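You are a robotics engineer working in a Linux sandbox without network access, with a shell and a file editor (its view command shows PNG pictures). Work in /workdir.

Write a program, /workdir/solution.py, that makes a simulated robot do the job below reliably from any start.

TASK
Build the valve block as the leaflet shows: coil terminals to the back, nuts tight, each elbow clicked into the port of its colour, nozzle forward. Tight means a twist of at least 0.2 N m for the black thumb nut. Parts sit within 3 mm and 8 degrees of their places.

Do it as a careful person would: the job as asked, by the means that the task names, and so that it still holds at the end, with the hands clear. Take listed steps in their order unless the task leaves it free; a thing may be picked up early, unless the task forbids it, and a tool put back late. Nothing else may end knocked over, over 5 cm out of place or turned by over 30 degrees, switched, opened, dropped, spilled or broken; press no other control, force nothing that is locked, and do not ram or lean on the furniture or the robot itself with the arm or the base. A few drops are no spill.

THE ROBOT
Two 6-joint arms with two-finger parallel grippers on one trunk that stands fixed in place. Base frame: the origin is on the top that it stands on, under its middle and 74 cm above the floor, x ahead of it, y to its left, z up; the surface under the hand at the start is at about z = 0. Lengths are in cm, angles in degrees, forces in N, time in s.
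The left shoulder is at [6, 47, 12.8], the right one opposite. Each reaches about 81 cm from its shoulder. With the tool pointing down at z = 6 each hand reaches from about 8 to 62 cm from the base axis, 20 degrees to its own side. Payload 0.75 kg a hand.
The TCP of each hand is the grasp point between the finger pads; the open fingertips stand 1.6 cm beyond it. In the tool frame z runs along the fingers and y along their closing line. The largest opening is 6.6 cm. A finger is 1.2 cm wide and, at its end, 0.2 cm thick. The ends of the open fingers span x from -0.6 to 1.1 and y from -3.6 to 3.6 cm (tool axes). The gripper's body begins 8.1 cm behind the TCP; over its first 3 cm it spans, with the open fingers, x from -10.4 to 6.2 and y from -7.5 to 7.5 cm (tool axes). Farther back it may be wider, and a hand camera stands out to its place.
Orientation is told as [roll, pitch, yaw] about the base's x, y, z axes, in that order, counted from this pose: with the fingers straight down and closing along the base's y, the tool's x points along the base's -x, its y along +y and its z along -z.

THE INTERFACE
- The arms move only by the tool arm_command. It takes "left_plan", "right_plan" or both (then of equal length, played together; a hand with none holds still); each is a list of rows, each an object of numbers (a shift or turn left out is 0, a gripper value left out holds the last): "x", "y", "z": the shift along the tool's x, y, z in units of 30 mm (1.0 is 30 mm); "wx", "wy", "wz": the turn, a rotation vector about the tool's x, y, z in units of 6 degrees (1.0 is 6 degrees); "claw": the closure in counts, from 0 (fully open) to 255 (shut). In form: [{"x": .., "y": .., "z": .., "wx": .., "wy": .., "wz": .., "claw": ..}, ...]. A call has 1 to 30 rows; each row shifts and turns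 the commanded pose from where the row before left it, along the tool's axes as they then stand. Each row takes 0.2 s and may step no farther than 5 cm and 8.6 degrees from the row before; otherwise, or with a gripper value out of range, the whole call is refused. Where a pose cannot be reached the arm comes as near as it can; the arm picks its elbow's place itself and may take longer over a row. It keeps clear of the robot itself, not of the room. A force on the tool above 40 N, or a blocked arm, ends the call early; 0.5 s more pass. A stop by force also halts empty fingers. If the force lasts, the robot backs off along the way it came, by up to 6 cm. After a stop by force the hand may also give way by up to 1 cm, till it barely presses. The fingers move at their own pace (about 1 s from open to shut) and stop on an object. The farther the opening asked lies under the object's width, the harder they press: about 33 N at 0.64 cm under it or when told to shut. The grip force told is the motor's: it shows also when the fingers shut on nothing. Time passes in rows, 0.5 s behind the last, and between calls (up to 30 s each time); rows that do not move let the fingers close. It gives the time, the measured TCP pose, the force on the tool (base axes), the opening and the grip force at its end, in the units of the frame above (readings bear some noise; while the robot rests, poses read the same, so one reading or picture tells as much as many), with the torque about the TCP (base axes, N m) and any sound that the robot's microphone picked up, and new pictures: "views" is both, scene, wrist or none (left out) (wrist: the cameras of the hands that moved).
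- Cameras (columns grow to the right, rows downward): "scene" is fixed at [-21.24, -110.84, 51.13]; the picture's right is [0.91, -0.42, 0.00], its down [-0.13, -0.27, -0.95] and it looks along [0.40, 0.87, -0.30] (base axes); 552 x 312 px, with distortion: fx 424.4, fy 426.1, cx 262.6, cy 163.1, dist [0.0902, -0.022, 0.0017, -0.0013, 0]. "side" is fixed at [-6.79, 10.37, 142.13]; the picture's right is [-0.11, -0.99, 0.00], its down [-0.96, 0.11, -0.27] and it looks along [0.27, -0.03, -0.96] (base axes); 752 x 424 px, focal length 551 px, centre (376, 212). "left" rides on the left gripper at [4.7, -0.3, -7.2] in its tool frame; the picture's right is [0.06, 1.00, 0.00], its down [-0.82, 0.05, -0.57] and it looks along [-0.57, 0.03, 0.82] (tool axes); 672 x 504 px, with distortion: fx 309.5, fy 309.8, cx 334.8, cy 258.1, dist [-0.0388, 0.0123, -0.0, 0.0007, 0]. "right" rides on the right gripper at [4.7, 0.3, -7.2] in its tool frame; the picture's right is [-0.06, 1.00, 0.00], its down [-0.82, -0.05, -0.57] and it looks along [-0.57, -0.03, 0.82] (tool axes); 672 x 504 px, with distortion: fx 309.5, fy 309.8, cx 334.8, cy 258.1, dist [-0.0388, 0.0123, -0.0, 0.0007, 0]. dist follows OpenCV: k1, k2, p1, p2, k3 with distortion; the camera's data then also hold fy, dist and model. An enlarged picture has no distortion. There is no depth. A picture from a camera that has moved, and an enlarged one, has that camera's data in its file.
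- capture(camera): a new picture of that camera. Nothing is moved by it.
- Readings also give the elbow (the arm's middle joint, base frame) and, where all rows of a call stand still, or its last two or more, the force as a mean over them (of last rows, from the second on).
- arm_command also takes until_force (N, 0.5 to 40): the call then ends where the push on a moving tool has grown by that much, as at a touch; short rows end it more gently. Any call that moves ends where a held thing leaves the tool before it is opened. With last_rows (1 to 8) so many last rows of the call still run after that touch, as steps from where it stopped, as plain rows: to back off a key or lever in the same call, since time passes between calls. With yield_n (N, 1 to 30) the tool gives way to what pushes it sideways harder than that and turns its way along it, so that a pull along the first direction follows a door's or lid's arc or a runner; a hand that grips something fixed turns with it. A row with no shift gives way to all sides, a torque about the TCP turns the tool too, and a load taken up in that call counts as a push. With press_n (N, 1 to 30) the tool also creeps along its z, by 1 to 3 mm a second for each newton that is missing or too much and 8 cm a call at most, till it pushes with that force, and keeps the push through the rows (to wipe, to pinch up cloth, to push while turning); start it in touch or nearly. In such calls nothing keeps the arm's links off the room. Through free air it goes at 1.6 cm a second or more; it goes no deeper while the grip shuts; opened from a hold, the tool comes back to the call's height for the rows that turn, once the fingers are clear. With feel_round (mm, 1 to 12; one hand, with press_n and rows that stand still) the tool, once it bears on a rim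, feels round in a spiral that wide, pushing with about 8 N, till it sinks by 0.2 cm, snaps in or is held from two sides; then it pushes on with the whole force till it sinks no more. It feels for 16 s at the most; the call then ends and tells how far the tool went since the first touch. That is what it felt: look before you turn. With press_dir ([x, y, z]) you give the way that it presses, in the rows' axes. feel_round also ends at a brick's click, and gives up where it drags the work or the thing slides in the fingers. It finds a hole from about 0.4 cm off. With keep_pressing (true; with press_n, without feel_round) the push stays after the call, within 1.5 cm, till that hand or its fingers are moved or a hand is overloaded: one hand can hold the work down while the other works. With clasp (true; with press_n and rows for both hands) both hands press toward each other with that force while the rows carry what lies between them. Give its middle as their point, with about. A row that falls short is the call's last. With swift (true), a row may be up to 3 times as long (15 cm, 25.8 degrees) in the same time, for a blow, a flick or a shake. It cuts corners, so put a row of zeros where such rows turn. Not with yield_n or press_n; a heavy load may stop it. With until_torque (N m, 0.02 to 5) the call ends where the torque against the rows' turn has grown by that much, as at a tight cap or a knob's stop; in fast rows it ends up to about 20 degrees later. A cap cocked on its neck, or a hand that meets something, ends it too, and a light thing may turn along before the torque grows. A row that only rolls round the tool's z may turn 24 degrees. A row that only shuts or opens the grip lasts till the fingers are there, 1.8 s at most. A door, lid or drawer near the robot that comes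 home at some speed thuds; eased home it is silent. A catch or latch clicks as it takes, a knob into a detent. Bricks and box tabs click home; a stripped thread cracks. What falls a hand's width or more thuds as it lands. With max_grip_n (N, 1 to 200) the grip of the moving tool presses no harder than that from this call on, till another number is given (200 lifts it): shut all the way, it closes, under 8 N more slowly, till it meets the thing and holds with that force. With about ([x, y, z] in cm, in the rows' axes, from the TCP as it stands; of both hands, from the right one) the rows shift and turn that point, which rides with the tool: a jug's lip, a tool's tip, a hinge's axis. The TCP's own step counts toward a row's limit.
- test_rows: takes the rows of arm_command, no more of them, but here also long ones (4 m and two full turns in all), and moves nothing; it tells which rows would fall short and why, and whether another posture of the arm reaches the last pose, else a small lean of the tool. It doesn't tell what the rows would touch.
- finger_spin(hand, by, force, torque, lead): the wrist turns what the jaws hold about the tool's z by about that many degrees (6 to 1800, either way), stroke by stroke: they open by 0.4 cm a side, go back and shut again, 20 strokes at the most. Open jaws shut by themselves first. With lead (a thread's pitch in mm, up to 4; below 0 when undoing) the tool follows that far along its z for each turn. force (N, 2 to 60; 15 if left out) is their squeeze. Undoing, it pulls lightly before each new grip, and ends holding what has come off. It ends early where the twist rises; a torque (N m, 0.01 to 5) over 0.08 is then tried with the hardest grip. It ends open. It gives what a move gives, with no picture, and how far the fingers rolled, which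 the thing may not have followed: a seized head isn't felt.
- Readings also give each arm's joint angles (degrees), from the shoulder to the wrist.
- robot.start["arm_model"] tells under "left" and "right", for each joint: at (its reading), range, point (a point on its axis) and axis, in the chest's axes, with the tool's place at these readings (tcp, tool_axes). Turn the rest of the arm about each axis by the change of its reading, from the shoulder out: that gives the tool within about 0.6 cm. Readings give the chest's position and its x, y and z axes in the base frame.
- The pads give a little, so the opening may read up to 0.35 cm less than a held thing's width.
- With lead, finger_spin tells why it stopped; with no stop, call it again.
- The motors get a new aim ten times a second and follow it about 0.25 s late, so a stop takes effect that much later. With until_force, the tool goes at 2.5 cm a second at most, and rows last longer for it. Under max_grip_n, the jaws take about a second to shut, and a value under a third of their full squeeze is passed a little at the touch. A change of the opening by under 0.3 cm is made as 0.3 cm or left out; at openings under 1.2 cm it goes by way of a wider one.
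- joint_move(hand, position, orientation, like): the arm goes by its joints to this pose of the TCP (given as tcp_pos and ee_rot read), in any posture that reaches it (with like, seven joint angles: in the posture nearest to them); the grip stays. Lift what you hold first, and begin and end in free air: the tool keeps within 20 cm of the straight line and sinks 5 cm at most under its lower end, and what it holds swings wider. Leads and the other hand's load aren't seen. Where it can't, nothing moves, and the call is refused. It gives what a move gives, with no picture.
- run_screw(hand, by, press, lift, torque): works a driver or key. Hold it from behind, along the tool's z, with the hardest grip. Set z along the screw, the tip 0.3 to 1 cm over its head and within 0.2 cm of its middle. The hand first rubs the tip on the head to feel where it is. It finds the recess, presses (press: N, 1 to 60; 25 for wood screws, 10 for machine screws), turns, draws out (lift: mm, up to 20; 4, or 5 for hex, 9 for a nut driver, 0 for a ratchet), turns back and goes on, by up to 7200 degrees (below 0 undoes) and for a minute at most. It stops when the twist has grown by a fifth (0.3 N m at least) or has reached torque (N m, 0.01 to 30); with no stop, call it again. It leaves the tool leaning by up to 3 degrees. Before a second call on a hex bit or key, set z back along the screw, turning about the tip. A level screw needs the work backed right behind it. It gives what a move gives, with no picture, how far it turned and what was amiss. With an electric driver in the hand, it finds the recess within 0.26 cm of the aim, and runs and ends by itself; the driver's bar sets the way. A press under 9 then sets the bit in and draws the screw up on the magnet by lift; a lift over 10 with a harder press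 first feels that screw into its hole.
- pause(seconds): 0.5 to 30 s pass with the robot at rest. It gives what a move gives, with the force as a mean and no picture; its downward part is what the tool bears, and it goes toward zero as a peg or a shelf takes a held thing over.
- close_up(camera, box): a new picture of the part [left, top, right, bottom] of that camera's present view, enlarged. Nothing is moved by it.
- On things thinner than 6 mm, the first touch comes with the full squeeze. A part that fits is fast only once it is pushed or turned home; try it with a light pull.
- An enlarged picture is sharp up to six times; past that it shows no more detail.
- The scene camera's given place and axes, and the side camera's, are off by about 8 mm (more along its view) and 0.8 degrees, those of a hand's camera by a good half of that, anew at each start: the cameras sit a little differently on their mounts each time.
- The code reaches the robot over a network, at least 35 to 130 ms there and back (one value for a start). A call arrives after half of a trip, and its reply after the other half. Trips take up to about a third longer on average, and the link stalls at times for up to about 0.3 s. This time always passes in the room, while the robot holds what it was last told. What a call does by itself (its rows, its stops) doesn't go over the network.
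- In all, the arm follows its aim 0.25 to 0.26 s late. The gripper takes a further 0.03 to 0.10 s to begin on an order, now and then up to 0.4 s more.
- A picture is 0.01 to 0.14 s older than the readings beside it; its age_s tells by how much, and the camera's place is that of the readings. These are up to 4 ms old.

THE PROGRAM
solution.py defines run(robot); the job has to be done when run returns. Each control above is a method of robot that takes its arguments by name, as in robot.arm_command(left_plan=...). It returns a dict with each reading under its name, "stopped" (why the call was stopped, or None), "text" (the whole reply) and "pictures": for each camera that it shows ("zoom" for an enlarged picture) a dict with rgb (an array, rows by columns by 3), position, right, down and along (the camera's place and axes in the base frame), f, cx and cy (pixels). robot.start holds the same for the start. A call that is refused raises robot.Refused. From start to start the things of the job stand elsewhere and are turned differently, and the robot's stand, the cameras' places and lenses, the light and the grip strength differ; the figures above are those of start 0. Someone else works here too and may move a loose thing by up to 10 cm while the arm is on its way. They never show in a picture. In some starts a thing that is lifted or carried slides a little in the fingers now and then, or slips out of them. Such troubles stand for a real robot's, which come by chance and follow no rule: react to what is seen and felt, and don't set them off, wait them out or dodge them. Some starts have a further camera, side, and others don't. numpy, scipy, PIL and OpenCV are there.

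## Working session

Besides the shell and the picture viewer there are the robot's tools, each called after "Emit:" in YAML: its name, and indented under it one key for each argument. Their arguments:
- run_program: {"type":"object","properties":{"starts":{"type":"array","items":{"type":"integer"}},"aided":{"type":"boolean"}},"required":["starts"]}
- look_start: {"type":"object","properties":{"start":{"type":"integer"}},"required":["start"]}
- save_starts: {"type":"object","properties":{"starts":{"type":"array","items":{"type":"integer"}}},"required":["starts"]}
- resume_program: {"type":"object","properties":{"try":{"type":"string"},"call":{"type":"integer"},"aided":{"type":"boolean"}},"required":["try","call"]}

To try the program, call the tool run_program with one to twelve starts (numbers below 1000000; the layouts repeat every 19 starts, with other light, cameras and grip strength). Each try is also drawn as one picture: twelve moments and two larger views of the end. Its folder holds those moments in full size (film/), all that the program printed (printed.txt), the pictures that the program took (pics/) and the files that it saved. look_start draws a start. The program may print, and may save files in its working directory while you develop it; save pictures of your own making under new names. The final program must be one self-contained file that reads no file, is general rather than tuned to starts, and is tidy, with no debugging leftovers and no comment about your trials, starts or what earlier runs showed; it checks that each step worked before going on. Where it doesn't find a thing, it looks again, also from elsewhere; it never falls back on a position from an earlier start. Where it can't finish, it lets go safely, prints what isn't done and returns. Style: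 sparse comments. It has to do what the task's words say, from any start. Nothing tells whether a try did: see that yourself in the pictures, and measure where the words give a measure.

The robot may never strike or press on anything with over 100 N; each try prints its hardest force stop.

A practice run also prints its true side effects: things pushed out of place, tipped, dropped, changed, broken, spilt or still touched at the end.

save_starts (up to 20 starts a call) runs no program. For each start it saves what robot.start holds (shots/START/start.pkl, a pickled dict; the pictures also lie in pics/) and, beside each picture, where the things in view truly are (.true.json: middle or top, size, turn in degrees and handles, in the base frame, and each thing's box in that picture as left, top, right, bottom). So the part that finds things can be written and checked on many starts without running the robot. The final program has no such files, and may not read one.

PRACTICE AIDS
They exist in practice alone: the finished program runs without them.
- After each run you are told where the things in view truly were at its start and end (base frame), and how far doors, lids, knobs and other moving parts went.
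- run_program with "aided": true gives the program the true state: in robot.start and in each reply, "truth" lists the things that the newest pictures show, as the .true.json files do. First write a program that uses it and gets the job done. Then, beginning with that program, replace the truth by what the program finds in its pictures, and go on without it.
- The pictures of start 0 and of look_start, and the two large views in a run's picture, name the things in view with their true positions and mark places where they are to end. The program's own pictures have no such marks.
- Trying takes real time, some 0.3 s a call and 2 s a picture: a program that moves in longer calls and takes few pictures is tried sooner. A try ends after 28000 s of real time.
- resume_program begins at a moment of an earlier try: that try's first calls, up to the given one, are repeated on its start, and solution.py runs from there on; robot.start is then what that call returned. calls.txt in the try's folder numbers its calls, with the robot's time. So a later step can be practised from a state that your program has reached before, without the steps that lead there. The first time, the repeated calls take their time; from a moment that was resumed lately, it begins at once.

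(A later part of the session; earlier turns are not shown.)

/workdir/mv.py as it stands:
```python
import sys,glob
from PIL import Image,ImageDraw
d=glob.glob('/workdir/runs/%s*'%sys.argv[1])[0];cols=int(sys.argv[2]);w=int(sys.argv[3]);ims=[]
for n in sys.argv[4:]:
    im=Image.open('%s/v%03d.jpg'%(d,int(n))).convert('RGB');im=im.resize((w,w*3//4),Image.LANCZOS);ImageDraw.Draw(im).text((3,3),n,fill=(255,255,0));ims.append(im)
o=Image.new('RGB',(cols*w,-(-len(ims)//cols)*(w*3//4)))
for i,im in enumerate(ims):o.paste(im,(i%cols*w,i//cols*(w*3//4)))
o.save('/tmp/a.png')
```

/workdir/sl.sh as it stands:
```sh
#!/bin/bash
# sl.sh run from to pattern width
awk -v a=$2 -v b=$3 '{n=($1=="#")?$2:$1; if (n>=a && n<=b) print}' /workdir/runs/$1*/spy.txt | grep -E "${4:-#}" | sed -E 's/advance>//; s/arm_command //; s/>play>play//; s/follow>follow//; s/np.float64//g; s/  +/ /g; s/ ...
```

Emit:
run_program:
  starts: [84,85,86,87,88,89,90,91,92,93,97,113]

```text
start 84: the program ran to its end; ended at 1540 s after 956 calls; force stops 0; side effects: none; picture: runs/067_start84/film.png
truly, at the start (base frame, cm): valve plunger middle [12.4, 23.7, 1.4], turned -88.0 degrees; valve coil middle [27.0, 12.6, 1.4], turned 178.0 degrees; valve plunger middle [14.6, 13.4, 1.4], turned 50.0 degrees; valve coil middle [24.0, 20.6, 1.4], turned -109.0 degrees; valve plunger middle [17.9, 24.8, 1.4], turned 51.0 degrees; valve coil middle [8.3, 15.5, 1.4], turned 151.0 degrees; valve plunger middle [35.9, 0.4, 1.4], turned 41.0 degrees; valve coil middle [19.8, 30.2, 1.4], turned 6.0 degrees; clamp bar middle [11.9, -0.7, 0.5], turned -102.0 degrees; red hose elbow middle [28.3, -23.6, 0.8], turned 141.0 degrees; yellow hose elbow middle [39.7, -34.5, 0.8], turned -81.0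 degrees; green hose elbow middle [19.0, -4.9, 0.8], turned -54.0 degrees; blue hose elbow middle [34.1, -18.0, 0.8], turned -160.0 degrees; black thumb nut middle [23.4, -36.3, 0.8], turned -58.0 degrees; black thumb nut middle [-2.0, -28.5, 0.8], turned -147.0 degrees; air manifold middle [26.3, -5.0, 4.6], turned -90.0 degrees
truly, at the end (base frame, cm): valve plunger middle [26.9, -3.0, 4.4], turned -76.0 degrees; valve coil middle [27.2, -3.0, 4.4], turned -90.0 degrees; valve plunger middle [26.9, -7.0, 4.4], turned 132.0 degrees; valve coil middle [27.2, -11.0, 4.4], turned 89.0 degrees; valve plunger middle [26.9, 1.0, 4.4], turned 101.0 degrees; valve coil middle [27.2, -7.0, 4.4], turned -90.0 degrees; valve plunger middle [26.9, -11.0, 4.4], turned -104.0 degrees; valve coil middle [27.2, 1.0, 4.4], turned -91.0 degrees; clamp bar middle [26.9, -4.9, 6.2], turned -90.0 degrees; red hose elbow middle [22.8, 1.0, 3.3], turned -90.0 degrees; yellow hose elbow middle [22.8, -3.0, 3.3], turned -90.0 degrees; green hose elbow middle [22.8, -7.0, 3.3], turned -90.0 degrees; blue hose elbow middle [22.8, -11.0, 3.3], turned -90.0 degrees; black thumb nut middle [26.9, -14.6, 7.5], turned -36.0 degrees; black thumb nut middle [26.9, 4.6, 7.4], turned 3.0 degrees; air fitting middle [43.2, 47.2, 1.2], turned -94.0 degrees
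The valve block is built.
956 calls; 2 events: 235 coil is not where it was put; 282 left arm did not get to its pose

start 85: the program ran to its end; ended at 1533 s after 957 calls; force stops 0; side effects: none; picture: runs/067_start85/film.png
truly, at the start (base frame, cm): valve plunger middle [2.3, 20.7, 1.4], turned 7.0 degrees; valve coil middle [26.8, 10.9, 1.4], turned -29.0 degrees; valve plunger middle [9.1, 16.0, 1.4], turned 90.0 degrees; valve coil middle [36.4, 25.6, 1.4], turned 123.0 degrees; valve plunger middle [17.0, -7.6, 1.4], turned 126.0 degrees; valve coil middle [14.6, 17.4, 1.4], turned 71.0 degrees; valve coil middle [23.4, 20.0, 1.4], turned 61.0 degrees; clamp bar middle [12.8, 0.6, 0.5], turned -88.0 degrees; red hose elbow middle [22.2, -47.1, 0.8], turned -86.0 degrees; yellow hose elbow middle [36.6, -16.1, 0.8], turned -39.0 degrees; green hose elbow middle [21.3, -22.1, 0.8], turned -21.0 degrees; blue hose elbow middle [48.5, -38.3, 0.8], turned 162.0 degrees; black thumb nut middle [20.8, -39.5, 0.8], turned 97.0 degrees; black thumb nut middle [6.5, -11.5, 0.8], turned -88.0 degrees; air manifold middle [26.3, -5.0, 4.6], turned -90.0 degrees; leaflet middle [51.2, -1.4, 13.3], turned -89.0 degrees
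truly, at the end (base frame, cm): valve coil middle [27.1, 1.0, 4.4], turned -90.0 degrees; valve coil middle [27.1, -7.0, 4.4], turned -90.0 degrees; valve coil middle [27.1, -11.1, 4.4], turned -90.0 degrees; valve coil middle [27.1, -3.1, 4.4], turned -90.0 degrees; clamp bar middle [26.8, -5.1, 6.2], turned -90.0 degrees; red hose elbow middle [22.8, 1.0, 3.3], turned -90.0 degrees; yellow hose elbow middle [22.8, -3.0, 3.3], turned -90.0 degrees; green hose elbow middle [22.8, -7.0, 3.3], turned -90.0 degrees; blue hose elbow middle [22.8, -11.0, 3.3], turned -90.0 degrees; black thumb nut middle [26.9, 4.6, 7.4], turned -158.0 degrees; black thumb nut middle [26.9, -14.6, 7.5], turned -45.0 degrees; air fitting middle [43.2, 47.2, 1.2], turned -94.0 degrees; parts bin middle [50.0, 50.0, 4.3], turned -92.0 degrees; air fitting middle [49.2, 53.2, 1.2], turned -95.0 degrees; air manifold middle [26.3, -5.0, 4.6], turned -90.0 degrees; air fitting middle [54.9, 46.6, 1.2], turned -91.0 degrees
The valve block is built.
957 calls; 2 events: 325 coil is not where it was; 328 gone

start 86: the program ran to its end; ended at 1392 s after 848 calls; force stops 0; side effects: none; picture: runs/067_start86/film.png
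truly, at the start (base frame, cm): valve plunger middle [32.3, 33.2, 1.4], turned 101.0 degrees; valve coil middle [31.7, 15.4, 1.4], turned -104.0 degrees; valve plunger middle [12.2, 21.3, 1.4], turned 122.0 degrees; valve coil middle [26.5, 21.1, 1.4], turned -59.0 degrees; valve plunger middle [40.9, -4.7, 1.4], turned 154.0 degrees; valve coil middle [16.0, 14.4, 1.4], turned -80.0 degrees; valve plunger middle [26.1, 35.9, 1.4], turned -141.0 degrees; valve coil middle [5.5, 25.4, 1.4], turned -103.0 degrees; clamp bar middle [15.5, -0.4, 0.5], turned -68.0 degrees; red hose elbow middle [45.2, -19.7, 0.8], turned -100.0 degrees; yellow hose elbow middle [13.1, -15.9, 0.8], turned 1.0 degrees; green hose elbow middle [29.5, -27.0, 0.8], turned -73.0 degrees; blue hose elbow middle [47.0, -37.4, 0.8], turned -89.0 degrees; black thumb nut middle [29.8, -16.5, 0.8], turned -163.0 degrees; black thumb nut middle [14.2, -30.9, 0.8], turned 45.0 degrees; air manifold middle [31.4, 0.0, 4.6], turned -90.0 degrees
truly, at the end (base frame, cm): valve plunger middle [31.9, -2.0, 4.4], turned 101.0 degrees; valve coil middle [32.1, 2.0, 4.4], turned -91.0 degrees; valve plunger middle [31.9, 6.0, 4.4], turned 146.0 degrees; valve coil middle [32.1, 6.0, 4.4], turned -90.0 degrees; valve coil middle [32.1, -6.0, 4.4], turned -91.0 degrees; valve plunger middle [31.9, 2.0, 4.4], turned -124.0 degrees; valve coil middle [32.1, -2.0, 4.4], turned -90.0 degrees; clamp bar middle [31.9, 0.0, 6.2], turned -90.0 degrees; red hose elbow middle [27.8, 6.0, 3.3], turned -90.0 degrees; yellow hose elbow middle [27.8, 2.0, 3.3], turned -90.0 degrees; green hose elbow middle [27.8, -2.0, 3.3], turned -90.0 degrees; blue hose elbow middle [27.8, -6.0, 3.3], turned -90.0 degrees; black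 thumb nut middle [31.9, -9.6, 7.5], turned 133.0 degrees; black thumb nut middle [31.9, 9.6, 7.4], turned 112.0 degrees; hex bolt middle [51.5, -51.7, 0.9], turned -89.0 degrees; hex bolt middle [56.0, -51.6, 0.9], turned -89.0 degrees
The valve block is built.
848 calls; 2 events: 339 bar is not where it was; 342 gone

start 87: the program ran to its end; ended at 1340 s after 820 calls; force stops 0; side effects: none; picture: runs/067_start87/film.png
truly, at the start (base frame, cm): valve plunger middle [46.6, 35.0, 1.4], turned 166.0 degrees; valve coil middle [32.8, 16.5, 1.4], turned -161.0 degrees; valve plunger middle [23.9, 20.2, 1.4], turned -64.0 degrees; valve coil middle [32.2, 22.2, 1.4], turned -75.0 degrees; valve plunger middle [11.1, 15.8, 1.4], turned -144.0 degrees; valve coil middle [18.7, 17.0, 1.4], turned -76.0 degrees; valve plunger middle [17.4, 11.7, 1.4], turned 18.0 degrees; valve coil middle [22.9, 28.6, 1.4], turned -31.0 degrees; clamp bar middle [18.1, -6.4, 0.5], turned -86.0 degrees; red hose elbow middle [27.1, -29.5, 0.8], turned 86.0 degrees; yellow hose elbow middle [35.9, -47.6, 0.8], turned 169.0 degrees; green hose elbow middle [48.3, -38.1, 0.8], turned 111.0 degrees; blue hose elbow middle [31.5, -17.6, 0.8], turned 78.0 degrees; black thumb nut middle [47.3, -27.0, 0.8], turned -124.0 degrees; black thumb nut middle [20.2, -42.9, 0.8], turned -84.0 degrees; air manifold middle [31.4, 0.0, 4.6], turned -90.0 degrees
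truly, at the end (base frame, cm): valve coil middle [32.1, -6.0, 4.4], turned -90.0 degrees; valve coil middle [32.1, -2.0, 4.4], turned -93.0 degrees; valve coil middle [32.1, 6.0, 4.4], turned -89.0 degrees; valve coil middle [32.1, 2.0, 4.4], turned -91.0 degrees; clamp bar middle [31.9, 0.0, 6.2], turned -90.0 degrees; red hose elbow middle [27.8, 6.0, 3.3], turned -90.0 degrees; yellow hose elbow middle [27.8, 2.0, 3.3], turned -90.0 degrees; green hose elbow middle [27.8, -2.0, 3.3], turned -90.0 degrees; blue hose elbow middle [27.8, -6.0, 3.3], turned -90.0 degrees; black thumb nut middle [31.9, -9.6, 7.5], turned 174.0 degrees; black thumb nut middle [31.9, 9.6, 7.4], turned 23.0 degrees; air fitting middle [48.2, 52.2, 1.2], turned -94.0 degrees; hex bolt middle [51.5, -51.7, 0.9], turned -89.0 degrees; leaflet middle [48.3, 11.1, 13.3], turned -94.0 degrees; parts bin middle [55.0, 55.0, 4.3], turned -92.0 degrees; hex bolt middle [56.1, -51.5, 0.9], turned -89.0 degrees
The valve block is built.
820 calls; 1 events: 663 green elbow slipped out of fingers

start 88: the program ran to its end; ended at 1517 s after 918 calls; force stops 0; side effects: none; picture: runs/067_start88/film.png
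truly, at the start (base frame, cm): valve plunger middle [29.1, 14.9, 1.4], turned -174.0 degrees; valve coil middle [35.5, 22.7, 1.4], turned -91.0 degrees; valve plunger middle [42.1, 38.4, 1.4], turned -35.0 degrees; valve coil middle [36.4, 28.0, 1.4], turned -83.0 degrees; valve plunger middle [26.1, -1.2, 1.4], turned -63.0 degrees; valve coil middle [19.9, 18.1, 1.4], turned -13.0 degrees; valve plunger middle [19.8, 22.3, 1.4], turned -57.0 degrees; valve coil middle [29.4, 31.1, 1.4], turned -64.0 degrees; clamp bar middle [49.7, 5.1, 0.5], turned 88.0 degrees; red hose elbow middle [60.9, -20.1, 0.8], turned 148.0 degrees; yellow hose elbow middle [53.2, -18.0, 0.8], turned -28.0 degrees; green hose elbow middle [54.7, -31.6, 0.8], turned -46.0 degrees; blue hose elbow middle [60.9, -30.6, 0.8], turned 100.0 degrees; black thumb nut middle [28.6, -15.9, 0.8], turned 71.0 degrees; black thumb nut middle [35.1, -20.3, 0.8], turned -163.0 degrees; air manifold middle [41.4, 0.0, 4.6], turned -90.0 degrees
truly, at the end (base frame, cm): valve coil middle [42.2, -6.0, 4.4], turned -90.0 degrees; valve coil middle [42.2, 1.9, 4.4], turned -90.0 degrees; valve coil middle [42.2, 5.9, 4.4], turned -90.0 degrees; valve coil middle [42.1, -2.0, 4.4], turned -93.0 degrees; clamp bar middle [41.9, 0.0, 6.2], turned 90.0 degrees; red hose elbow middle [37.8, 6.0, 3.3], turned -90.0 degrees; yellow hose elbow middle [37.8, 2.0, 3.3], turned -90.0 degrees; green hose elbow middle [37.8, -2.0, 3.3], turned -89.0 degrees; blue hose elbow middle [37.8, -6.0, 3.3], turned -90.0 degrees; black thumb nut middle [41.9, 9.6, 7.4], turned -26.0 degrees; black thumb nut middle [41.9, -9.6, 7.5], turned 175.0 degrees
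The valve block is built.
918 calls; 2 events: 180 gone; 273 coil is not where it was

start 89: the program ran to its end; ended at 1524 s after 948 calls; force stops 0; side effects: none; picture: runs/067_start89/film.png
truly, at the start (base frame, cm): valve plunger middle [33.6, 23.0, 1.4], turned -9.0 degrees; valve coil middle [50.4, 6.9, 1.4], turned 153.0 degrees; valve plunger middle [35.6, 30.2, 1.4], turned -109.0 degrees; valve coil middle [20.8, 29.8, 1.4], turned -65.0 degrees; valve plunger middle [28.4, 17.8, 1.4], turned 58.0 degrees; valve coil middle [22.1, 19.1, 1.4], turned -130.0 degrees; valve plunger middle [26.9, 9.4, 1.4], turned 103.0 degrees; valve coil middle [28.8, 37.9, 1.4], turned -91.0 degrees; clamp bar middle [32.1, 0.9, 0.5], turned -96.0 degrees; red hose elbow middle [32.0, -33.7, 0.8], turned 83.0 degrees; yellow hose elbow middle [58.5, -39.9, 0.8], turned -7.0 degrees; green hose elbow middle [48.0, -38.2, 0.8], turned -28.0 degrees; blue hose elbow middle [24.4, -15.7, 0.8], turned 7.0 degrees; black thumb nut middle [30.4, -22.8, 0.8], turned 110.0 degrees; black thumb nut middle [50.4, -5.5, 0.8], turned -9.0 degrees; air manifold middle [41.4, 0.0, 4.6], turned -90.0 degrees
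truly, at the end (base frame, cm): valve coil middle [42.2, 6.0, 4.4], turned -92.0 degrees; valve coil middle [42.2, -6.0, 4.4], turned -90.0 degrees; valve coil middle [42.2, 2.0, 4.4], turned -90.0 degrees; valve coil middle [42.2, -2.0, 4.4], turned -91.0 degrees; clamp bar middle [41.9, 0.1, 6.2], turned -90.0 degrees; red hose elbow middle [37.8, 6.0, 3.3], turned -90.0 degrees; yellow hose elbow middle [37.8, 2.0, 3.3], turned -90.0 degrees; green hose elbow middle [37.8, -2.0, 3.3], turned -90.0 degrees; blue hose elbow middle [37.8, -6.0, 3.3], turned -90.0 degrees; black thumb nut middle [41.9, -9.6, 7.5], turned 98.0 degrees; black thumb nut middle [41.9, 9.6, 7.4], turned 20.0 degrees
The valve block is built.
948 calls; 2 events: 440 nut is not where it was; 443 gone

start 90: the program ran to its end; ended at 1352 s after 842 calls; force stops 0; side effects: none; picture: runs/067_start90/film.png
truly, at the start (base frame, cm): valve plunger middle [26.2, 22.5, 1.4], turned -178.0 degrees; valve coil middle [10.0, 11.8, 1.4], turned -68.0 degrees; valve plunger middle [30.3, 22.4, 1.4], turned 43.0 degrees; valve coil middle [42.7, 31.9, 1.4], turned -177.0 degrees; valve plunger middle [27.6, 17.0, 1.4], turned 37.0 degrees; valve coil middle [23.2, 13.3, 1.4], turned -11.0 degrees; valve plunger middle [31.7, 18.9, 1.4], turned 16.0 degrees; valve coil middle [4.6, 18.2, 1.4], turned -130.0 degrees; clamp bar middle [17.6, -2.0, 0.5], turned -112.0 degrees; red hose elbow middle [36.5, -17.9, 1.3], turned 86.0 degrees; yellow hose elbow middle [43.7, -26.9, 0.8], turned -167.0 degrees; green hose elbow middle [37.2, -41.8, 0.8], turned 21.0 degrees; blue hose elbow middle [50.2, -39.0, 0.8], turned -165.0 degrees; black thumb nut middle [25.0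, -23.4, 0.8], turned 137.0 degrees; black thumb nut middle [19.6, -33.9, 0.8], turned -146.0 degrees; air manifold middle [31.4, 0.0, 4.6], turned -90.0 degrees
truly, at the end (base frame, cm): valve plunger middle [31.9, 2.0, 4.4], turned -145.0 degrees; valve coil middle [32.2, 6.0, 4.4], turned -90.0 degrees; valve coil middle [32.2, 2.0, 4.4], turned -90.0 degrees; valve coil middle [32.2, -2.0, 4.4], turned -90.0 degrees; valve coil middle [32.2, -6.0, 4.4], turned -90.0 degrees; clamp bar middle [31.9, 0.0, 6.2], turned -90.0 degrees; red hose elbow middle [27.8, 6.0, 3.3], turned -90.0 degrees; yellow hose elbow middle [27.8, 2.0, 3.3], turned -90.0 degrees; green hose elbow middle [27.8, -2.0, 3.3], turned -90.0 degrees; blue hose elbow middle [27.8, -6.0, 3.3], turned -90.0 degrees; black thumb nut middle [31.9, -9.6, 7.5], turned 88.0 degrees; black thumb nut middle [31.9, 9.6, 7.4], turned -162.0 degrees; air fitting middle [48.2, 52.2, 1.2], turned -94.0 degrees; hex bolt middle [51.5, -51.7, 0.9], turned -89.0 degrees; parts bin middle [55.0, 55.0, 4.3], turned -92.0 degrees; hex bolt middle [56.0, -51.6, 0.9], turned -89.0 degrees
The valve block is built.
842 calls; 0 events:

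start 91: the program ran to its end; ended at 2029 s after 1175 calls; force stops 0; side effects: none; picture: runs/067_start91/film.png
truly, at the start (base frame, cm): valve plunger middle [17.6, 27.1, 1.4], turned -7.0 degrees; valve coil middle [35.4, 9.6, 1.4], turned 160.0 degrees; valve plunger middle [27.6, 33.4, 1.4], turned 138.0 degrees; valve coil middle [35.5, 15.4, 1.4], turned 8.0 degrees; valve plunger middle [28.0, 44.8, 1.4], turned 132.0 degrees; valve coil middle [28.4, 20.8, 1.4], turned 4.0 degrees; valve coil middle [26.4, 28.2, 1.4], turned 143.0 degrees; clamp bar middle [12.0, 10.3, 0.5], turned -92.0 degrees; red hose elbow middle [36.6, -20.4, 0.8], turned 35.0 degrees; yellow hose elbow middle [34.2, -3.7, 0.8], turned -54.0 degrees; green hose elbow middle [35.1, -10.9, 0.8], turned 96.0 degrees; blue hose elbow middle [38.1, -29.8, 0.8], turned -120.0 degrees; black thumb nut middle [9.9, -6.8, 0.8], turned 139.0 degrees; black thumb nut middle [19.7, -12.4, 0.8], turned 163.0 degrees; air manifold middle [26.4, 5.0, 4.6], turned -90.0 degrees; leaflet middle [50.6, 5.2, 13.3], turned -91.0 degrees
truly, at the end (base frame, cm): valve plunger middle [26.9, 11.0, 4.4], turned 9.0 degrees; valve coil middle [27.2, 7.0, 4.4], turned -90.0 degrees; valve plunger middle [26.9, 3.0, 4.4], turned 147.0 degrees; valve coil middle [27.2, 11.0, 4.4], turned -89.0 degrees; valve plunger middle [26.9, -1.0, 4.4], turned 124.0 degrees; valve coil middle [27.2, 3.0, 4.4], turned -90.0 degrees; valve coil middle [27.2, -1.0, 4.4], turned -89.0 degrees; clamp bar middle [26.9, 5.1, 6.2], turned 90.0 degrees; red hose elbow middle [22.8, 11.0, 3.3], turned -90.0 degrees; yellow hose elbow middle [22.8, 7.0, 3.3], turned -90.0 degrees; green hose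 elbow middle [22.8, 3.0, 3.3], turned -90.0 degrees; blue hose elbow middle [22.8, -1.0, 3.3], turned -90.0 degrees; black thumb nut middle [26.9, 14.6, 7.4], turned 110.0 degrees; black thumb nut middle [26.9, -4.6, 7.5], turned 125.0 degrees; hex bolt middle [46.5, -46.7, 0.9], turned -89.0 degrees; air fitting middle [43.2, 57.2, 1.2], turned -94.0 degrees
The valve block is built.
1175 calls; 11 events: 156 STUCK; 747 STUCK; 771 STUCK; 966 STUCK; 988 STUCK; 1084 blue elbow does not go in

start 92: the program ran to its end; ended at 1399 s after 863 calls; force stops 0; side effects: none; picture: runs/067_start92/film.png
truly, at the start (base frame, cm): valve plunger middle [37.0, 40.2, 1.4], turned -171.0 degrees; valve coil middle [46.0, 17.4, 1.4], turned -151.0 degrees; valve plunger middle [44.6, 1.7, 1.4], turned 127.0 degrees; valve coil middle [47.4, 33.7, 1.4], turned -107.0 degrees; valve plunger middle [39.9, 36.0, 1.4], turned -128.0 degrees; valve coil middle [26.6, 31.0, 1.4], turned 82.0 degrees; valve plunger middle [28.1, 23.6, 1.4], turned -89.0 degrees; valve coil middle [28.0, 41.3, 1.4], turned 174.0 degrees; clamp bar middle [24.4, 4.2, 0.5], turned -113.0 degrees; red hose elbow middle [54.5, -32.9, 0.8], turned -141.0 degrees; yellow hose elbow middle [35.1, -12.3, 0.8], turned 112.0 degrees; green hose elbow middle [41.7, -29.1, 2.2], turned -90.0 degrees; blue hose elbow middle [41.7, -20.3, 2.2], turned -90.0 degrees; black thumb nut middle [28.7, -17.3, 0.8], turned 112.0 degrees; black thumb nut middle [21.6, -29.4, 0.8], turned 15.0 degrees; air manifold middle [36.4, 5.0, 4.6], turned -90.0 degrees
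truly, at the end (base frame, cm): valve plunger middle [36.9, 3.0, 4.4], turned -165.0 degrees; valve coil middle [37.2, -1.0, 4.4], turned -90.0 degrees; valve plunger middle [36.9, -1.0, 4.4], turned 146.0 degrees; valve coil middle [37.1, 3.0, 4.4], turned -90.0 degrees; valve plunger middle [36.9, 7.0, 4.4], turned -120.0 degrees; valve coil middle [37.1, 7.0, 4.4], turned -90.0 degrees; valve plunger middle [36.9, 11.0, 4.4], turned -57.0 degrees; valve coil middle [37.1, 11.0, 4.4], turned -89.0 degrees; clamp bar middle [36.8, 4.9, 6.2], turned -90.0 degrees; red hose elbow middle [32.8, 11.0, 3.3], turned -90.0 degrees; yellow hose elbow middle [32.8, 7.0, 3.3], turned -90.0 degrees; green hose elbow middle [32.8, 3.0, 3.3], turned -90.0 degrees; blue hose elbow middle [32.8, -1.0, 3.3], turned -90.0 degrees; black thumb nut middle [36.9, -4.6, 7.5], turned 96.0 degrees; black thumb nut middle [36.9, 14.6, 7.4], turned -65.0 degrees; hex bolt middle [56.5, -46.7, 0.9], turned -89.0 degrees
The valve block is built.
863 calls; 1 events: 173 gone

start 93: the program ran to its end; ended at 1375 s after 860 calls; force stops 0; side effects: none; picture: runs/067_start93/film.png
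truly, at the start (base frame, cm): valve plunger middle [22.1, 24.0, 1.4], turned -155.0 degrees; valve coil middle [17.7, 19.5, 1.4], turned 103.0 degrees; valve plunger middle [25.3, 21.6, 1.4], turned -151.0 degrees; valve coil middle [21.2, 31.4, 1.4], turned -85.0 degrees; valve plunger middle [9.1, 31.1, 1.4], turned 173.0 degrees; valve coil middle [4.7, 19.2, 1.4], turned -149.0 degrees; valve coil middle [20.3, 37.2, 1.4], turned -28.0 degrees; clamp bar middle [0.0, -15.6, 0.5], turned -34.0 degrees; red hose elbow middle [27.0, -14.8, 0.8], turned 168.0 degrees; yellow hose elbow middle [46.7, -19.9, 0.8], turned -81.0 degrees; green hose elbow middle [25.2, -28.5, 0.8], turned -123.0 degrees; blue hose elbow middle [31.7, -20.3, 2.2], turned -90.0 degrees; black thumb nut middle [26.1, -22.3, 0.8], turned -52.0 degrees; black thumb nut middle [21.1, -41.5, 0.8], turned -174.0 degrees; air manifold middle [26.4, 5.0, 4.6], turned -90.0 degrees; leaflet middle [48.0, 8.5, 13.3], turned -84.0 degrees
truly, at the end (base frame, cm): valve coil middle [27.2, 3.0, 4.4], turned -90.0 degrees; valve coil middle [27.1, 11.0, 4.4], turned -91.0 degrees; valve coil middle [27.2, -1.0, 4.4], turned -90.0 degrees; valve coil middle [27.1, 7.0, 4.4], turned -90.0 degrees; clamp bar middle [26.9, 5.1, 6.2], turned -90.0 degrees; red hose elbow middle [22.8, 11.0, 3.3], turned -90.0 degrees; yellow hose elbow middle [22.8, 7.0, 3.3], turned -90.0 degrees; green hose elbow middle [22.8, 3.0, 3.3], turned -90.0 degrees; blue hose elbow middle [22.8, -1.0, 3.3], turned -90.0 degrees; black thumb nut middle [26.9, -4.6, 7.5], turned -93.0 degrees; black thumb nut middle [26.9, 14.6, 7.4], turned 179.0 degrees; hex bolt middle [46.5, -46.7, 0.9], turned -89.0 degrees; air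 fitting middle [43.2, 57.2, 1.2], turned -94.0 degrees; parts bin middle [50.0, -50.0, 4.3], turned -88.0 degrees; hex bolt middle [51.0, -46.6, 0.9], turned -89.0 degrees; hex bolt middle [53.2, -46.4, 0.9], turned -86.0 degrees
The valve block is built.
860 calls; 0 events:

start 97: the program ran to its end; ended at 1444 s after 894 calls; force stops 0; side effects: none; picture: runs/067_start97/film.png
truly, at the start (base frame, cm): valve plunger middle [24.6, 10.4, 1.4], turned 168.0 degrees; valve coil middle [34.9, -11.0, 1.4], turned -54.0 degrees; valve plunger middle [20.2, 16.3, 1.4], turned 32.0 degrees; valve coil middle [9.2, 16.4, 1.4], turned -28.0 degrees; valve plunger middle [49.2, 13.3, 1.4], turned 25.0 degrees; valve coil middle [21.9, 5.6, 1.4], turned -63.0 degrees; valve plunger middle [13.7, 12.9, 1.4], turned -172.0 degrees; valve coil middle [18.2, 32.0, 1.4], turned -63.0 degrees; clamp bar middle [15.5, -14.6, 0.5], turned -103.0 degrees; red hose elbow middle [29.2, -55.3, 0.8], turned -174.0 degrees; yellow hose elbow middle [34.5, -20.7, 0.8], turned 69.0 degrees; green hose elbow middle [20.4, -52.2, 0.8], turned 118.0 degrees; blue hose elbow middle [41.4, -37.6, 0.8], turned 42.0 degrees; black thumb nut middle [2.1, -11.4, 0.8], turned 26.0 degrees; black thumb nut middle [21.8, -32.4, 0.8], turned 87.0 degrees; air fitting middle [43.2, 42.2, 1.2], turned -94.0 degrees
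truly, at the end (base frame, cm): valve coil middle [27.1, -16.0, 4.4], turned -89.0 degrees; valve coil middle [27.2, -12.0, 4.4], turned -89.0 degrees; valve coil middle [27.2, -8.0, 4.4], turned -91.0 degrees; valve coil middle [27.1, -4.0, 4.4], turned -90.0 degrees; clamp bar middle [26.9, -10.1, 6.2], turned -90.0 degrees; red hose elbow middle [22.8, -4.0, 3.3], turned -90.0 degrees; yellow hose elbow middle [22.8, -8.0, 3.3], turned -90.0 degrees; green hose elbow middle [22.8, -12.0, 3.3], turned -90.0 degrees; blue hose elbow middle [22.8, -16.0, 3.3], turned -90.0 degrees; black thumb nut middle [26.9, -0.4, 7.4], turned -82.0 degrees; black thumb nut middle [26.9, -19.6, 7.5], turned 85.0 degrees; air fitting middle [43.2, 42.2, 1.2], turned -94.0 degrees; parts bin middle [50.0, 45.0, 4.3], turned -92.0 degrees; air manifold middle [26.4, -10.0, 4.6], turned -90.0 degrees; air fitting middle [49.2, 48.2, 1.2], turned -95.0 degrees; air fitting middle [54.9, 41.7, 1.2], turned -91.0 degrees
The valve block is built.
894 calls; 1 events: 174 gone

start 113: the program ran to its end; ended at 1511 s after 907 calls; force stops 0; side effects: none; picture: runs/067_start113/film.png
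truly, at the start (base frame, cm): valve coil middle [19.5, 21.9, 1.4], turned 44.0 degrees; valve plunger middle [28.7, 11.3, 1.4], turned 133.0 degrees; valve coil middle [39.7, 27.6, 1.4], turned -136.0 degrees; valve plunger middle [23.5, 35.2, 1.4], turned 153.0 degrees; valve coil middle [4.5, 12.2, 1.4], turned -140.0 degrees; valve plunger middle [29.5, -6.3, 1.4], turned -28.0 degrees; valve coil middle [12.2, 31.6, 1.4], turned -138.0 degrees; clamp bar middle [8.0, -5.1, 0.5], turned -87.0 degrees; red hose elbow middle [26.2, -17.4, 1.3], turned 163.0 degrees; yellow hose elbow middle [29.4, -11.8, 0.8], turned 5.0 degrees; green hose elbow middle [35.8, -26.0, 0.8], turned 5.0 degrees; blue hose elbow middle [20.9, -24.2, 0.8], turned -69.0 degrees; black thumb nut middle [13.7, -0.8, 0.8], turned 53.0 degrees; black thumb nut middle [12.2, -28.9, 0.8], turned 102.0 degrees; leaflet middle [44.5, 1.2, 13.3], turned -89.0 degrees; air manifold middle [21.4, 0.0, 4.6], turned -90.0 degrees
truly, at the end (base frame, cm): valve coil middle [22.1, 6.0, 4.4], turned -91.0 degrees; valve coil middle [22.2, 2.0, 4.4], turned -89.0 degrees; valve coil middle [22.1, -6.0, 4.4], turned -92.0 degrees; valve coil middle [22.2, -2.0, 4.4], turned -90.0 degrees; clamp bar middle [21.9, 0.1, 6.2], turned -90.0 degrees; red hose elbow middle [17.8, 6.0, 3.3], turned -89.0 degrees; yellow hose elbow middle [17.8, 2.0, 3.3], turned -90.0 degrees; green hose elbow middle [17.8, -2.0, 3.3], turned -90.0 degrees; blue hose elbow middle [17.8, -6.0, 3.3], turned -90.0 degrees; black thumb nut middle [21.9, -9.6, 7.5], turned 93.0 degrees; black thumb nut middle [21.9, 9.6, 7.4], turned -164.0 degrees; air fitting middle [38.2, 52.2, 1.2], turned -94.0 degrees; hex bolt middle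 [41.5, -51.7, 0.9], turned -89.0 degrees; hex bolt middle [46.0, -51.6, 0.9], turned -89.0 degrees; parts bin middle [45.0, 55.0, 4.3], turned -92.0 degrees; parts bin middle [45.0, -55.0, 4.3], turned -88.0 degrees
The valve block is built.
907 calls; 0 events:
```

```bash
cd /workdir; ./sl.sh 067_start84 200 400 '#' 190 | grep -vE "hover|target|released|gripped|INSERTED"; ls runs/067_start84/v2[2-9]*.jpg runs/067_start84/v3[0-9]*.jpg | grep -oE "[0-9]{3}.jpg" | cut -c1-3 | tr '\n' ' '
```

```text
 # 201 put final [26.88 -7.01 4.4 ] 1.3 0.0
 # 202 in hand 0.75 [ 0.01 -0. 0.01 0.04 0.41 -0.05 0. ]
 # 213 plugged True
 # 213 === checkpoint coil
 # 217 inspect coil [ 8.28 15.57 1.4 ] 0.55/0.86/0.9 0.50/0.77/0.3 0.49/0.82/0.2 0.47/0.81/0.3 0.46/0.23/0.5 [ 0.02 -0.08 0.01 0.12 0.03 1.18 -0. ]
 # 219 pick left cost 10.35 tilt 29.91 width 2.8 4.6 True True
 # 225 in hand 0.88 [ 0.12 0. 0.03 -0.13 -1.21 -0. 0. ]
 # 227 put stop [26.12 26.22 0. ] 0.0 4
 # 228 in hand 0.87 [-0. 0. 0. -0.1 0.06 -0.05 0. ]
 # 232 left coil 0.28 [-0.75 -0.19] [-0.25 -0.1 -0.75 -0.9 -1.39 -0.19 0.04] [0.28]
 # 235 left coil 0.12 [-0.41 16.17] [-0.18 -0.01 -0.41 0.31 -0.49 16.17 0.01] [0.12]
 # 235 TROUBLE the coil is not where it was put
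 # 238 === checkpoint coil
 # 242 inspect coil [26.88 12.57 1.4 ] 0.72/0.90/0.9 0.67/0.79/0.3 0.66/0.80/0.3 0.65/0.80/0.3 0.54/0.21/0.6 0.53/0.21/0.5 0.51/0.07/0.3 0.51/0.23/0.3 [ 0.13 -0.03 0.01 0.16 0.25 -2.02 -0. ]
 # 244 pick left cost 1.0 tilt 0.3 width 2.8 4.6 True True
 # 252 in hand 0.61 [-0.08 0. -0.07 0.21 -1.03 -0.14 -0. ]
 # 254 put final [26.87 -3.01 3.4 ] 2.3 0.0
 # 255 in hand 0.58 [-0.04 -0. -0. 0.03 1.91 0.04 0. ]
 # 268 left coil 0.51 [-0.04 -0.2 ] [ 0. -0.02 -0.04 -0.08 -0.08 -0.2 0. ] [0.51 0.51]
 # 268 === checkpoint coil
 # 272 inspect coil [24. 20.55 1.4 ] 0.72/0.95/0.9 0.63/0.81/0.3 0.63/0.85/0.2 0.63/0.84/0.2 0.54/0.20/0.6 0.54/0.19/0.5 0.53/0.20/0.3 0.51/0.20/0.4 0.29/0.13/0.4 [-0.03 0.04 0.01 0. -0.08 -
 # 274 pick left cost 1.33 tilt 9.93 width 2.8 3.8 True True
 # 280 in hand 0.63 [-0.07 0.01 -0.11 0.1 -0.41 -0.1 -0. ]
 # 282 TROUBLE the left arm did not get to its pose
 # 290 === checkpoint coil
 # 294 inspect coil [19.79 30.16 1.4 ] 0.72/0.82/1.0 0.67/0.79/0.3 0.66/0.80/0.4 0.65/0.82/0.2 0.56/0.18/0.8 0.55/0.23/0.3 0.53/0.21/0.4 0.39/0.27/0.3 0.37/0.11/0.5 [ 0.02 -0.02 0.01 0.1 0.2
 # 297 pick left cost 3.23 tilt 5.12 width 2.8 4.6 True True
 # 305 in hand 0.65 [ 0.18 0. 0. -0.11 -0.21 -0.13 -0. ]
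 # 308 put final [26.86 0.99 3.4 ] 2.3 0.0
 # 309 in hand 0.56 [ 0.01 -0. 0. -0. 0.05 -0.03 -0. ]
 # 322 left coil 0.53 [-0.04 -1.1 ] [-0.01 0.01 -0.04 -0.11 0.1 -1.1 -0. ] [0.53 0.52]
 # 322 === checkpoint coil
 # 326 inspect coil [25.35 25.94 1.4 ] 0.71/0.91/1.0 0.64/0.85/0.3 0.63/0.84/0.4 0.62/0.84/0.3 0.51/0.22/0.5 0.51/0.22/0.6 0.50/0.20/0.3 0.50/0.19/0.3 [ 0.08 -0.08 0.02 -0.06 -0.07 -0.2 -0.0
 # 328 pick left cost 3.24 tilt 5.02 width 2.8 4.6 True True
 # 335 in hand 0.66 [-0.11 0.01 -0.1 -0.16 0.04 -0.23 -0. ]
 # 338 put final [26.88 -7.01 3.4 ] 2.3 0.0
 # 339 in hand 0.59 [ 0.03 -0. 0.11 0.15 2.86 0.04 0. ]
 # 354 left coil 0.5 [-0.02 -0.07] [ 0.01 0. -0.02 -0.15 0.13 -0.07 0. ] [0.5 0.5]
 # 354 === checkpoint coil
 # 358 inspect coil [28.05 15.43 1.4 ] 0.65/0.72/0.8 0.61/0.71/0.3 0.59/0.71/0.3 0.59/0.70/0.3 0.50/0.13/0.4 0.50/0.11/0.3 0.48/0.11/0.4 0.48/0.09/0.5 [ 0.02 -0.02 0.01 -0.03 -0.03 -5. -0.01
 # 360 pick left cost 6.33 tilt 10.03 width 2.8 4.6 True True
 # 371 slid? 0.49 0.49 [-0.03 0.01 -0.02 -0.15 -0.97 -0.25]
 # 371 in hand 0.49 [-0.03 0.01 -0.03 -0.17 -0.99 -0.26 -0. ]
 # 373 put stop [34.22 -0.12 0. ] 0.0 4
 # 374 in hand 0.51 [ 0.01 0. 0. -0.01 0.08 -0.09 0. ]
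 # 378 left coil 0.51 [0.16 0. ] [ 0.14 0.07 0.16 -0.91 -1.44 0. 0.01] [0.51]
 # 378 === checkpoint coil
 # 383 pick right cost 1.54 tilt 10.0 width 2.8 4.6 True True
 # 393 in hand 0.54 [ 0.05 0. -0.02 0.13 -0.03 0.18 -0. ]
 # 396 put final [ 26.89 -11.01 3.4 ] 2.3 0.0
 # 397 in hand 0.52 [-0.01 0. -0.01 0.25 -0.13 -0.07 -0. ]
220 225 228 232 235 242 245 252 255 256 268 272 275 280 294 298 305 309 310 322 326 329 335 339 340 354 358 361 371 374 378 384 393 397 398 
```

View /workdir/runs/067_start84/film.png

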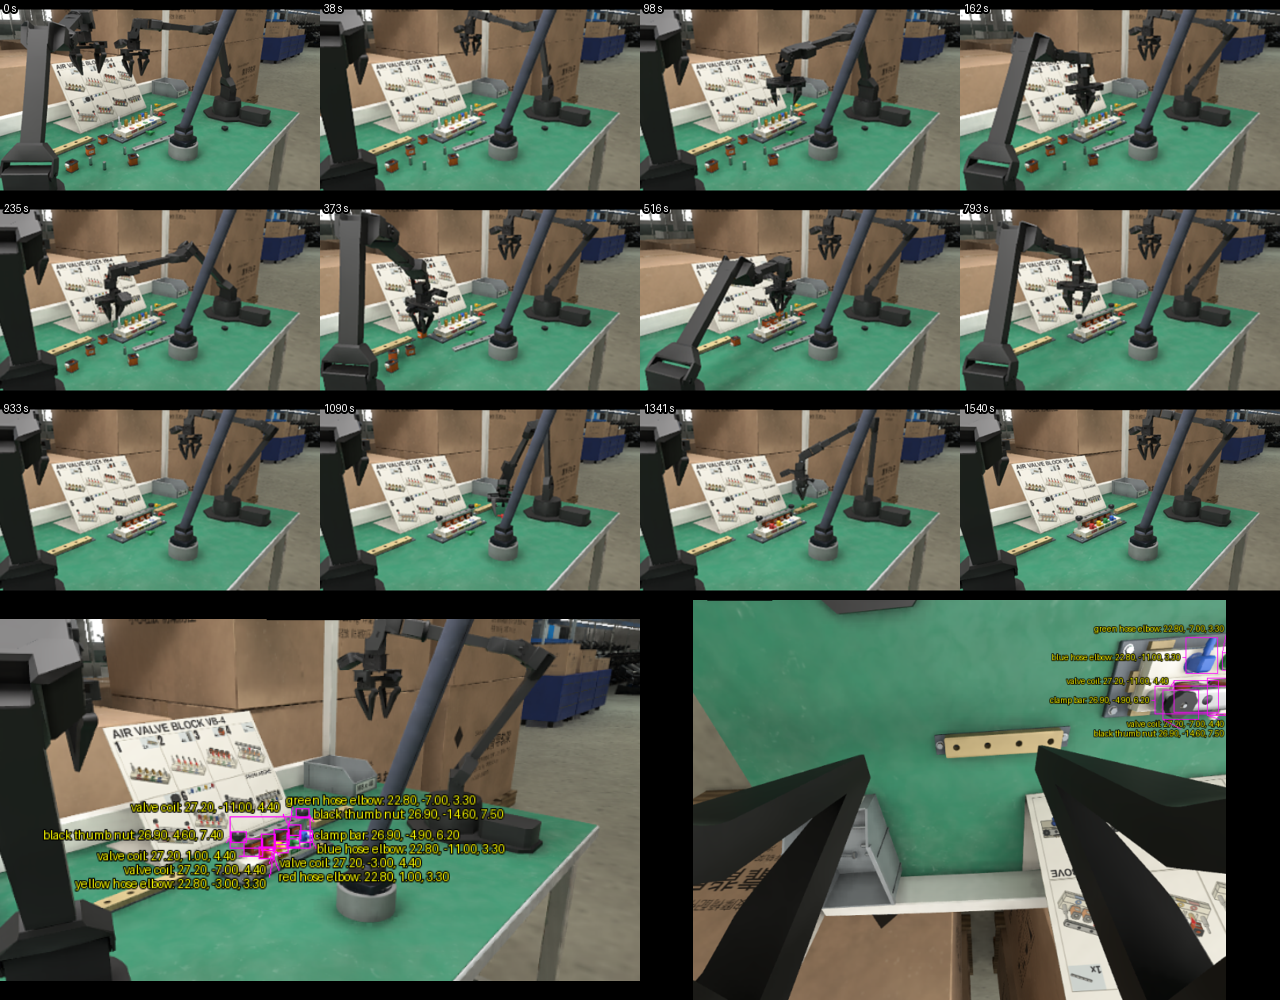

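```bash
cd /workdir; python3 mv.py 067_start84 3 420 228 232 235 326 358 361 371 378 393; ./sl.sh 067_start84 227 238 '.' 260 | grep -v "#"
```

```text
227 343.4 build>fit_all>attempt>put>travel> {'left_plan': 17} [25.96, 27.04, 3.59] [-0.7, 28.3, 60.9] [0.2, -1.1, 1.1] 2.75 
228 None build>fit_all>attempt>put>sight_load>look>look close_up {'camera': 'left'} 
229 344.8 build>fit_all>attempt>put>move> {'left_plan': 3} [25.67, 26.95, 2.33] [-0.3, 28.3, 60.1] [-1.8, 4.0, 13.7] 2.75 
230 345.8 build>fit_all>attempt>put>leave>release>grip {'left_plan': 1} [25.74, 26.88, 2.05] [-0.5, 27.8, 60.0] [1.4, 0.4, 0.6] 4.14 
231 347.2 build>fit_all>attempt>put>leave>release>move> {'left_plan': 4} [26.17, 28.28, 4.47] [0.4, 28.3, 60.5] [-0.6, 0.7, -3.0] 4.14 
232 None build>fit_all>attempt>put>leave>confirm>sight_left>look>look close_up {'camera': 'left'} 
233 None build>fit_all>attempt>put>leave>confirm>sight_left>view>travel>route test_rows {'left_plan': 9} every row is in reach
234 352.6 build>fit_all>attempt>put>leave>confirm>sight_left>view>travel> {'left_plan': 22} [26.85, 25.59, 7.07] [2.5, 11.6, -19.0] [-3.6, 3.4, -0.5] 6.59 
235 None build>fit_all>attempt>put>leave>confirm>sight_left>view>look>look capture {'camera': 'left'} 
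236 None build>fit_all>attempt>recover>view>travel>route test_rows {'left_plan': 9} every row is in reach
237 355.0 build>fit_all>attempt>recover>view>travel> {'left_plan': 7} [25.57, 25.69, 18.31] [3.8, 11.4, -38.0] [-0.1, 0.1, -2.4] 6.59 
238 None build>fit_all>attempt>recover>view>look>look capture {'camera': 'left'} 
```

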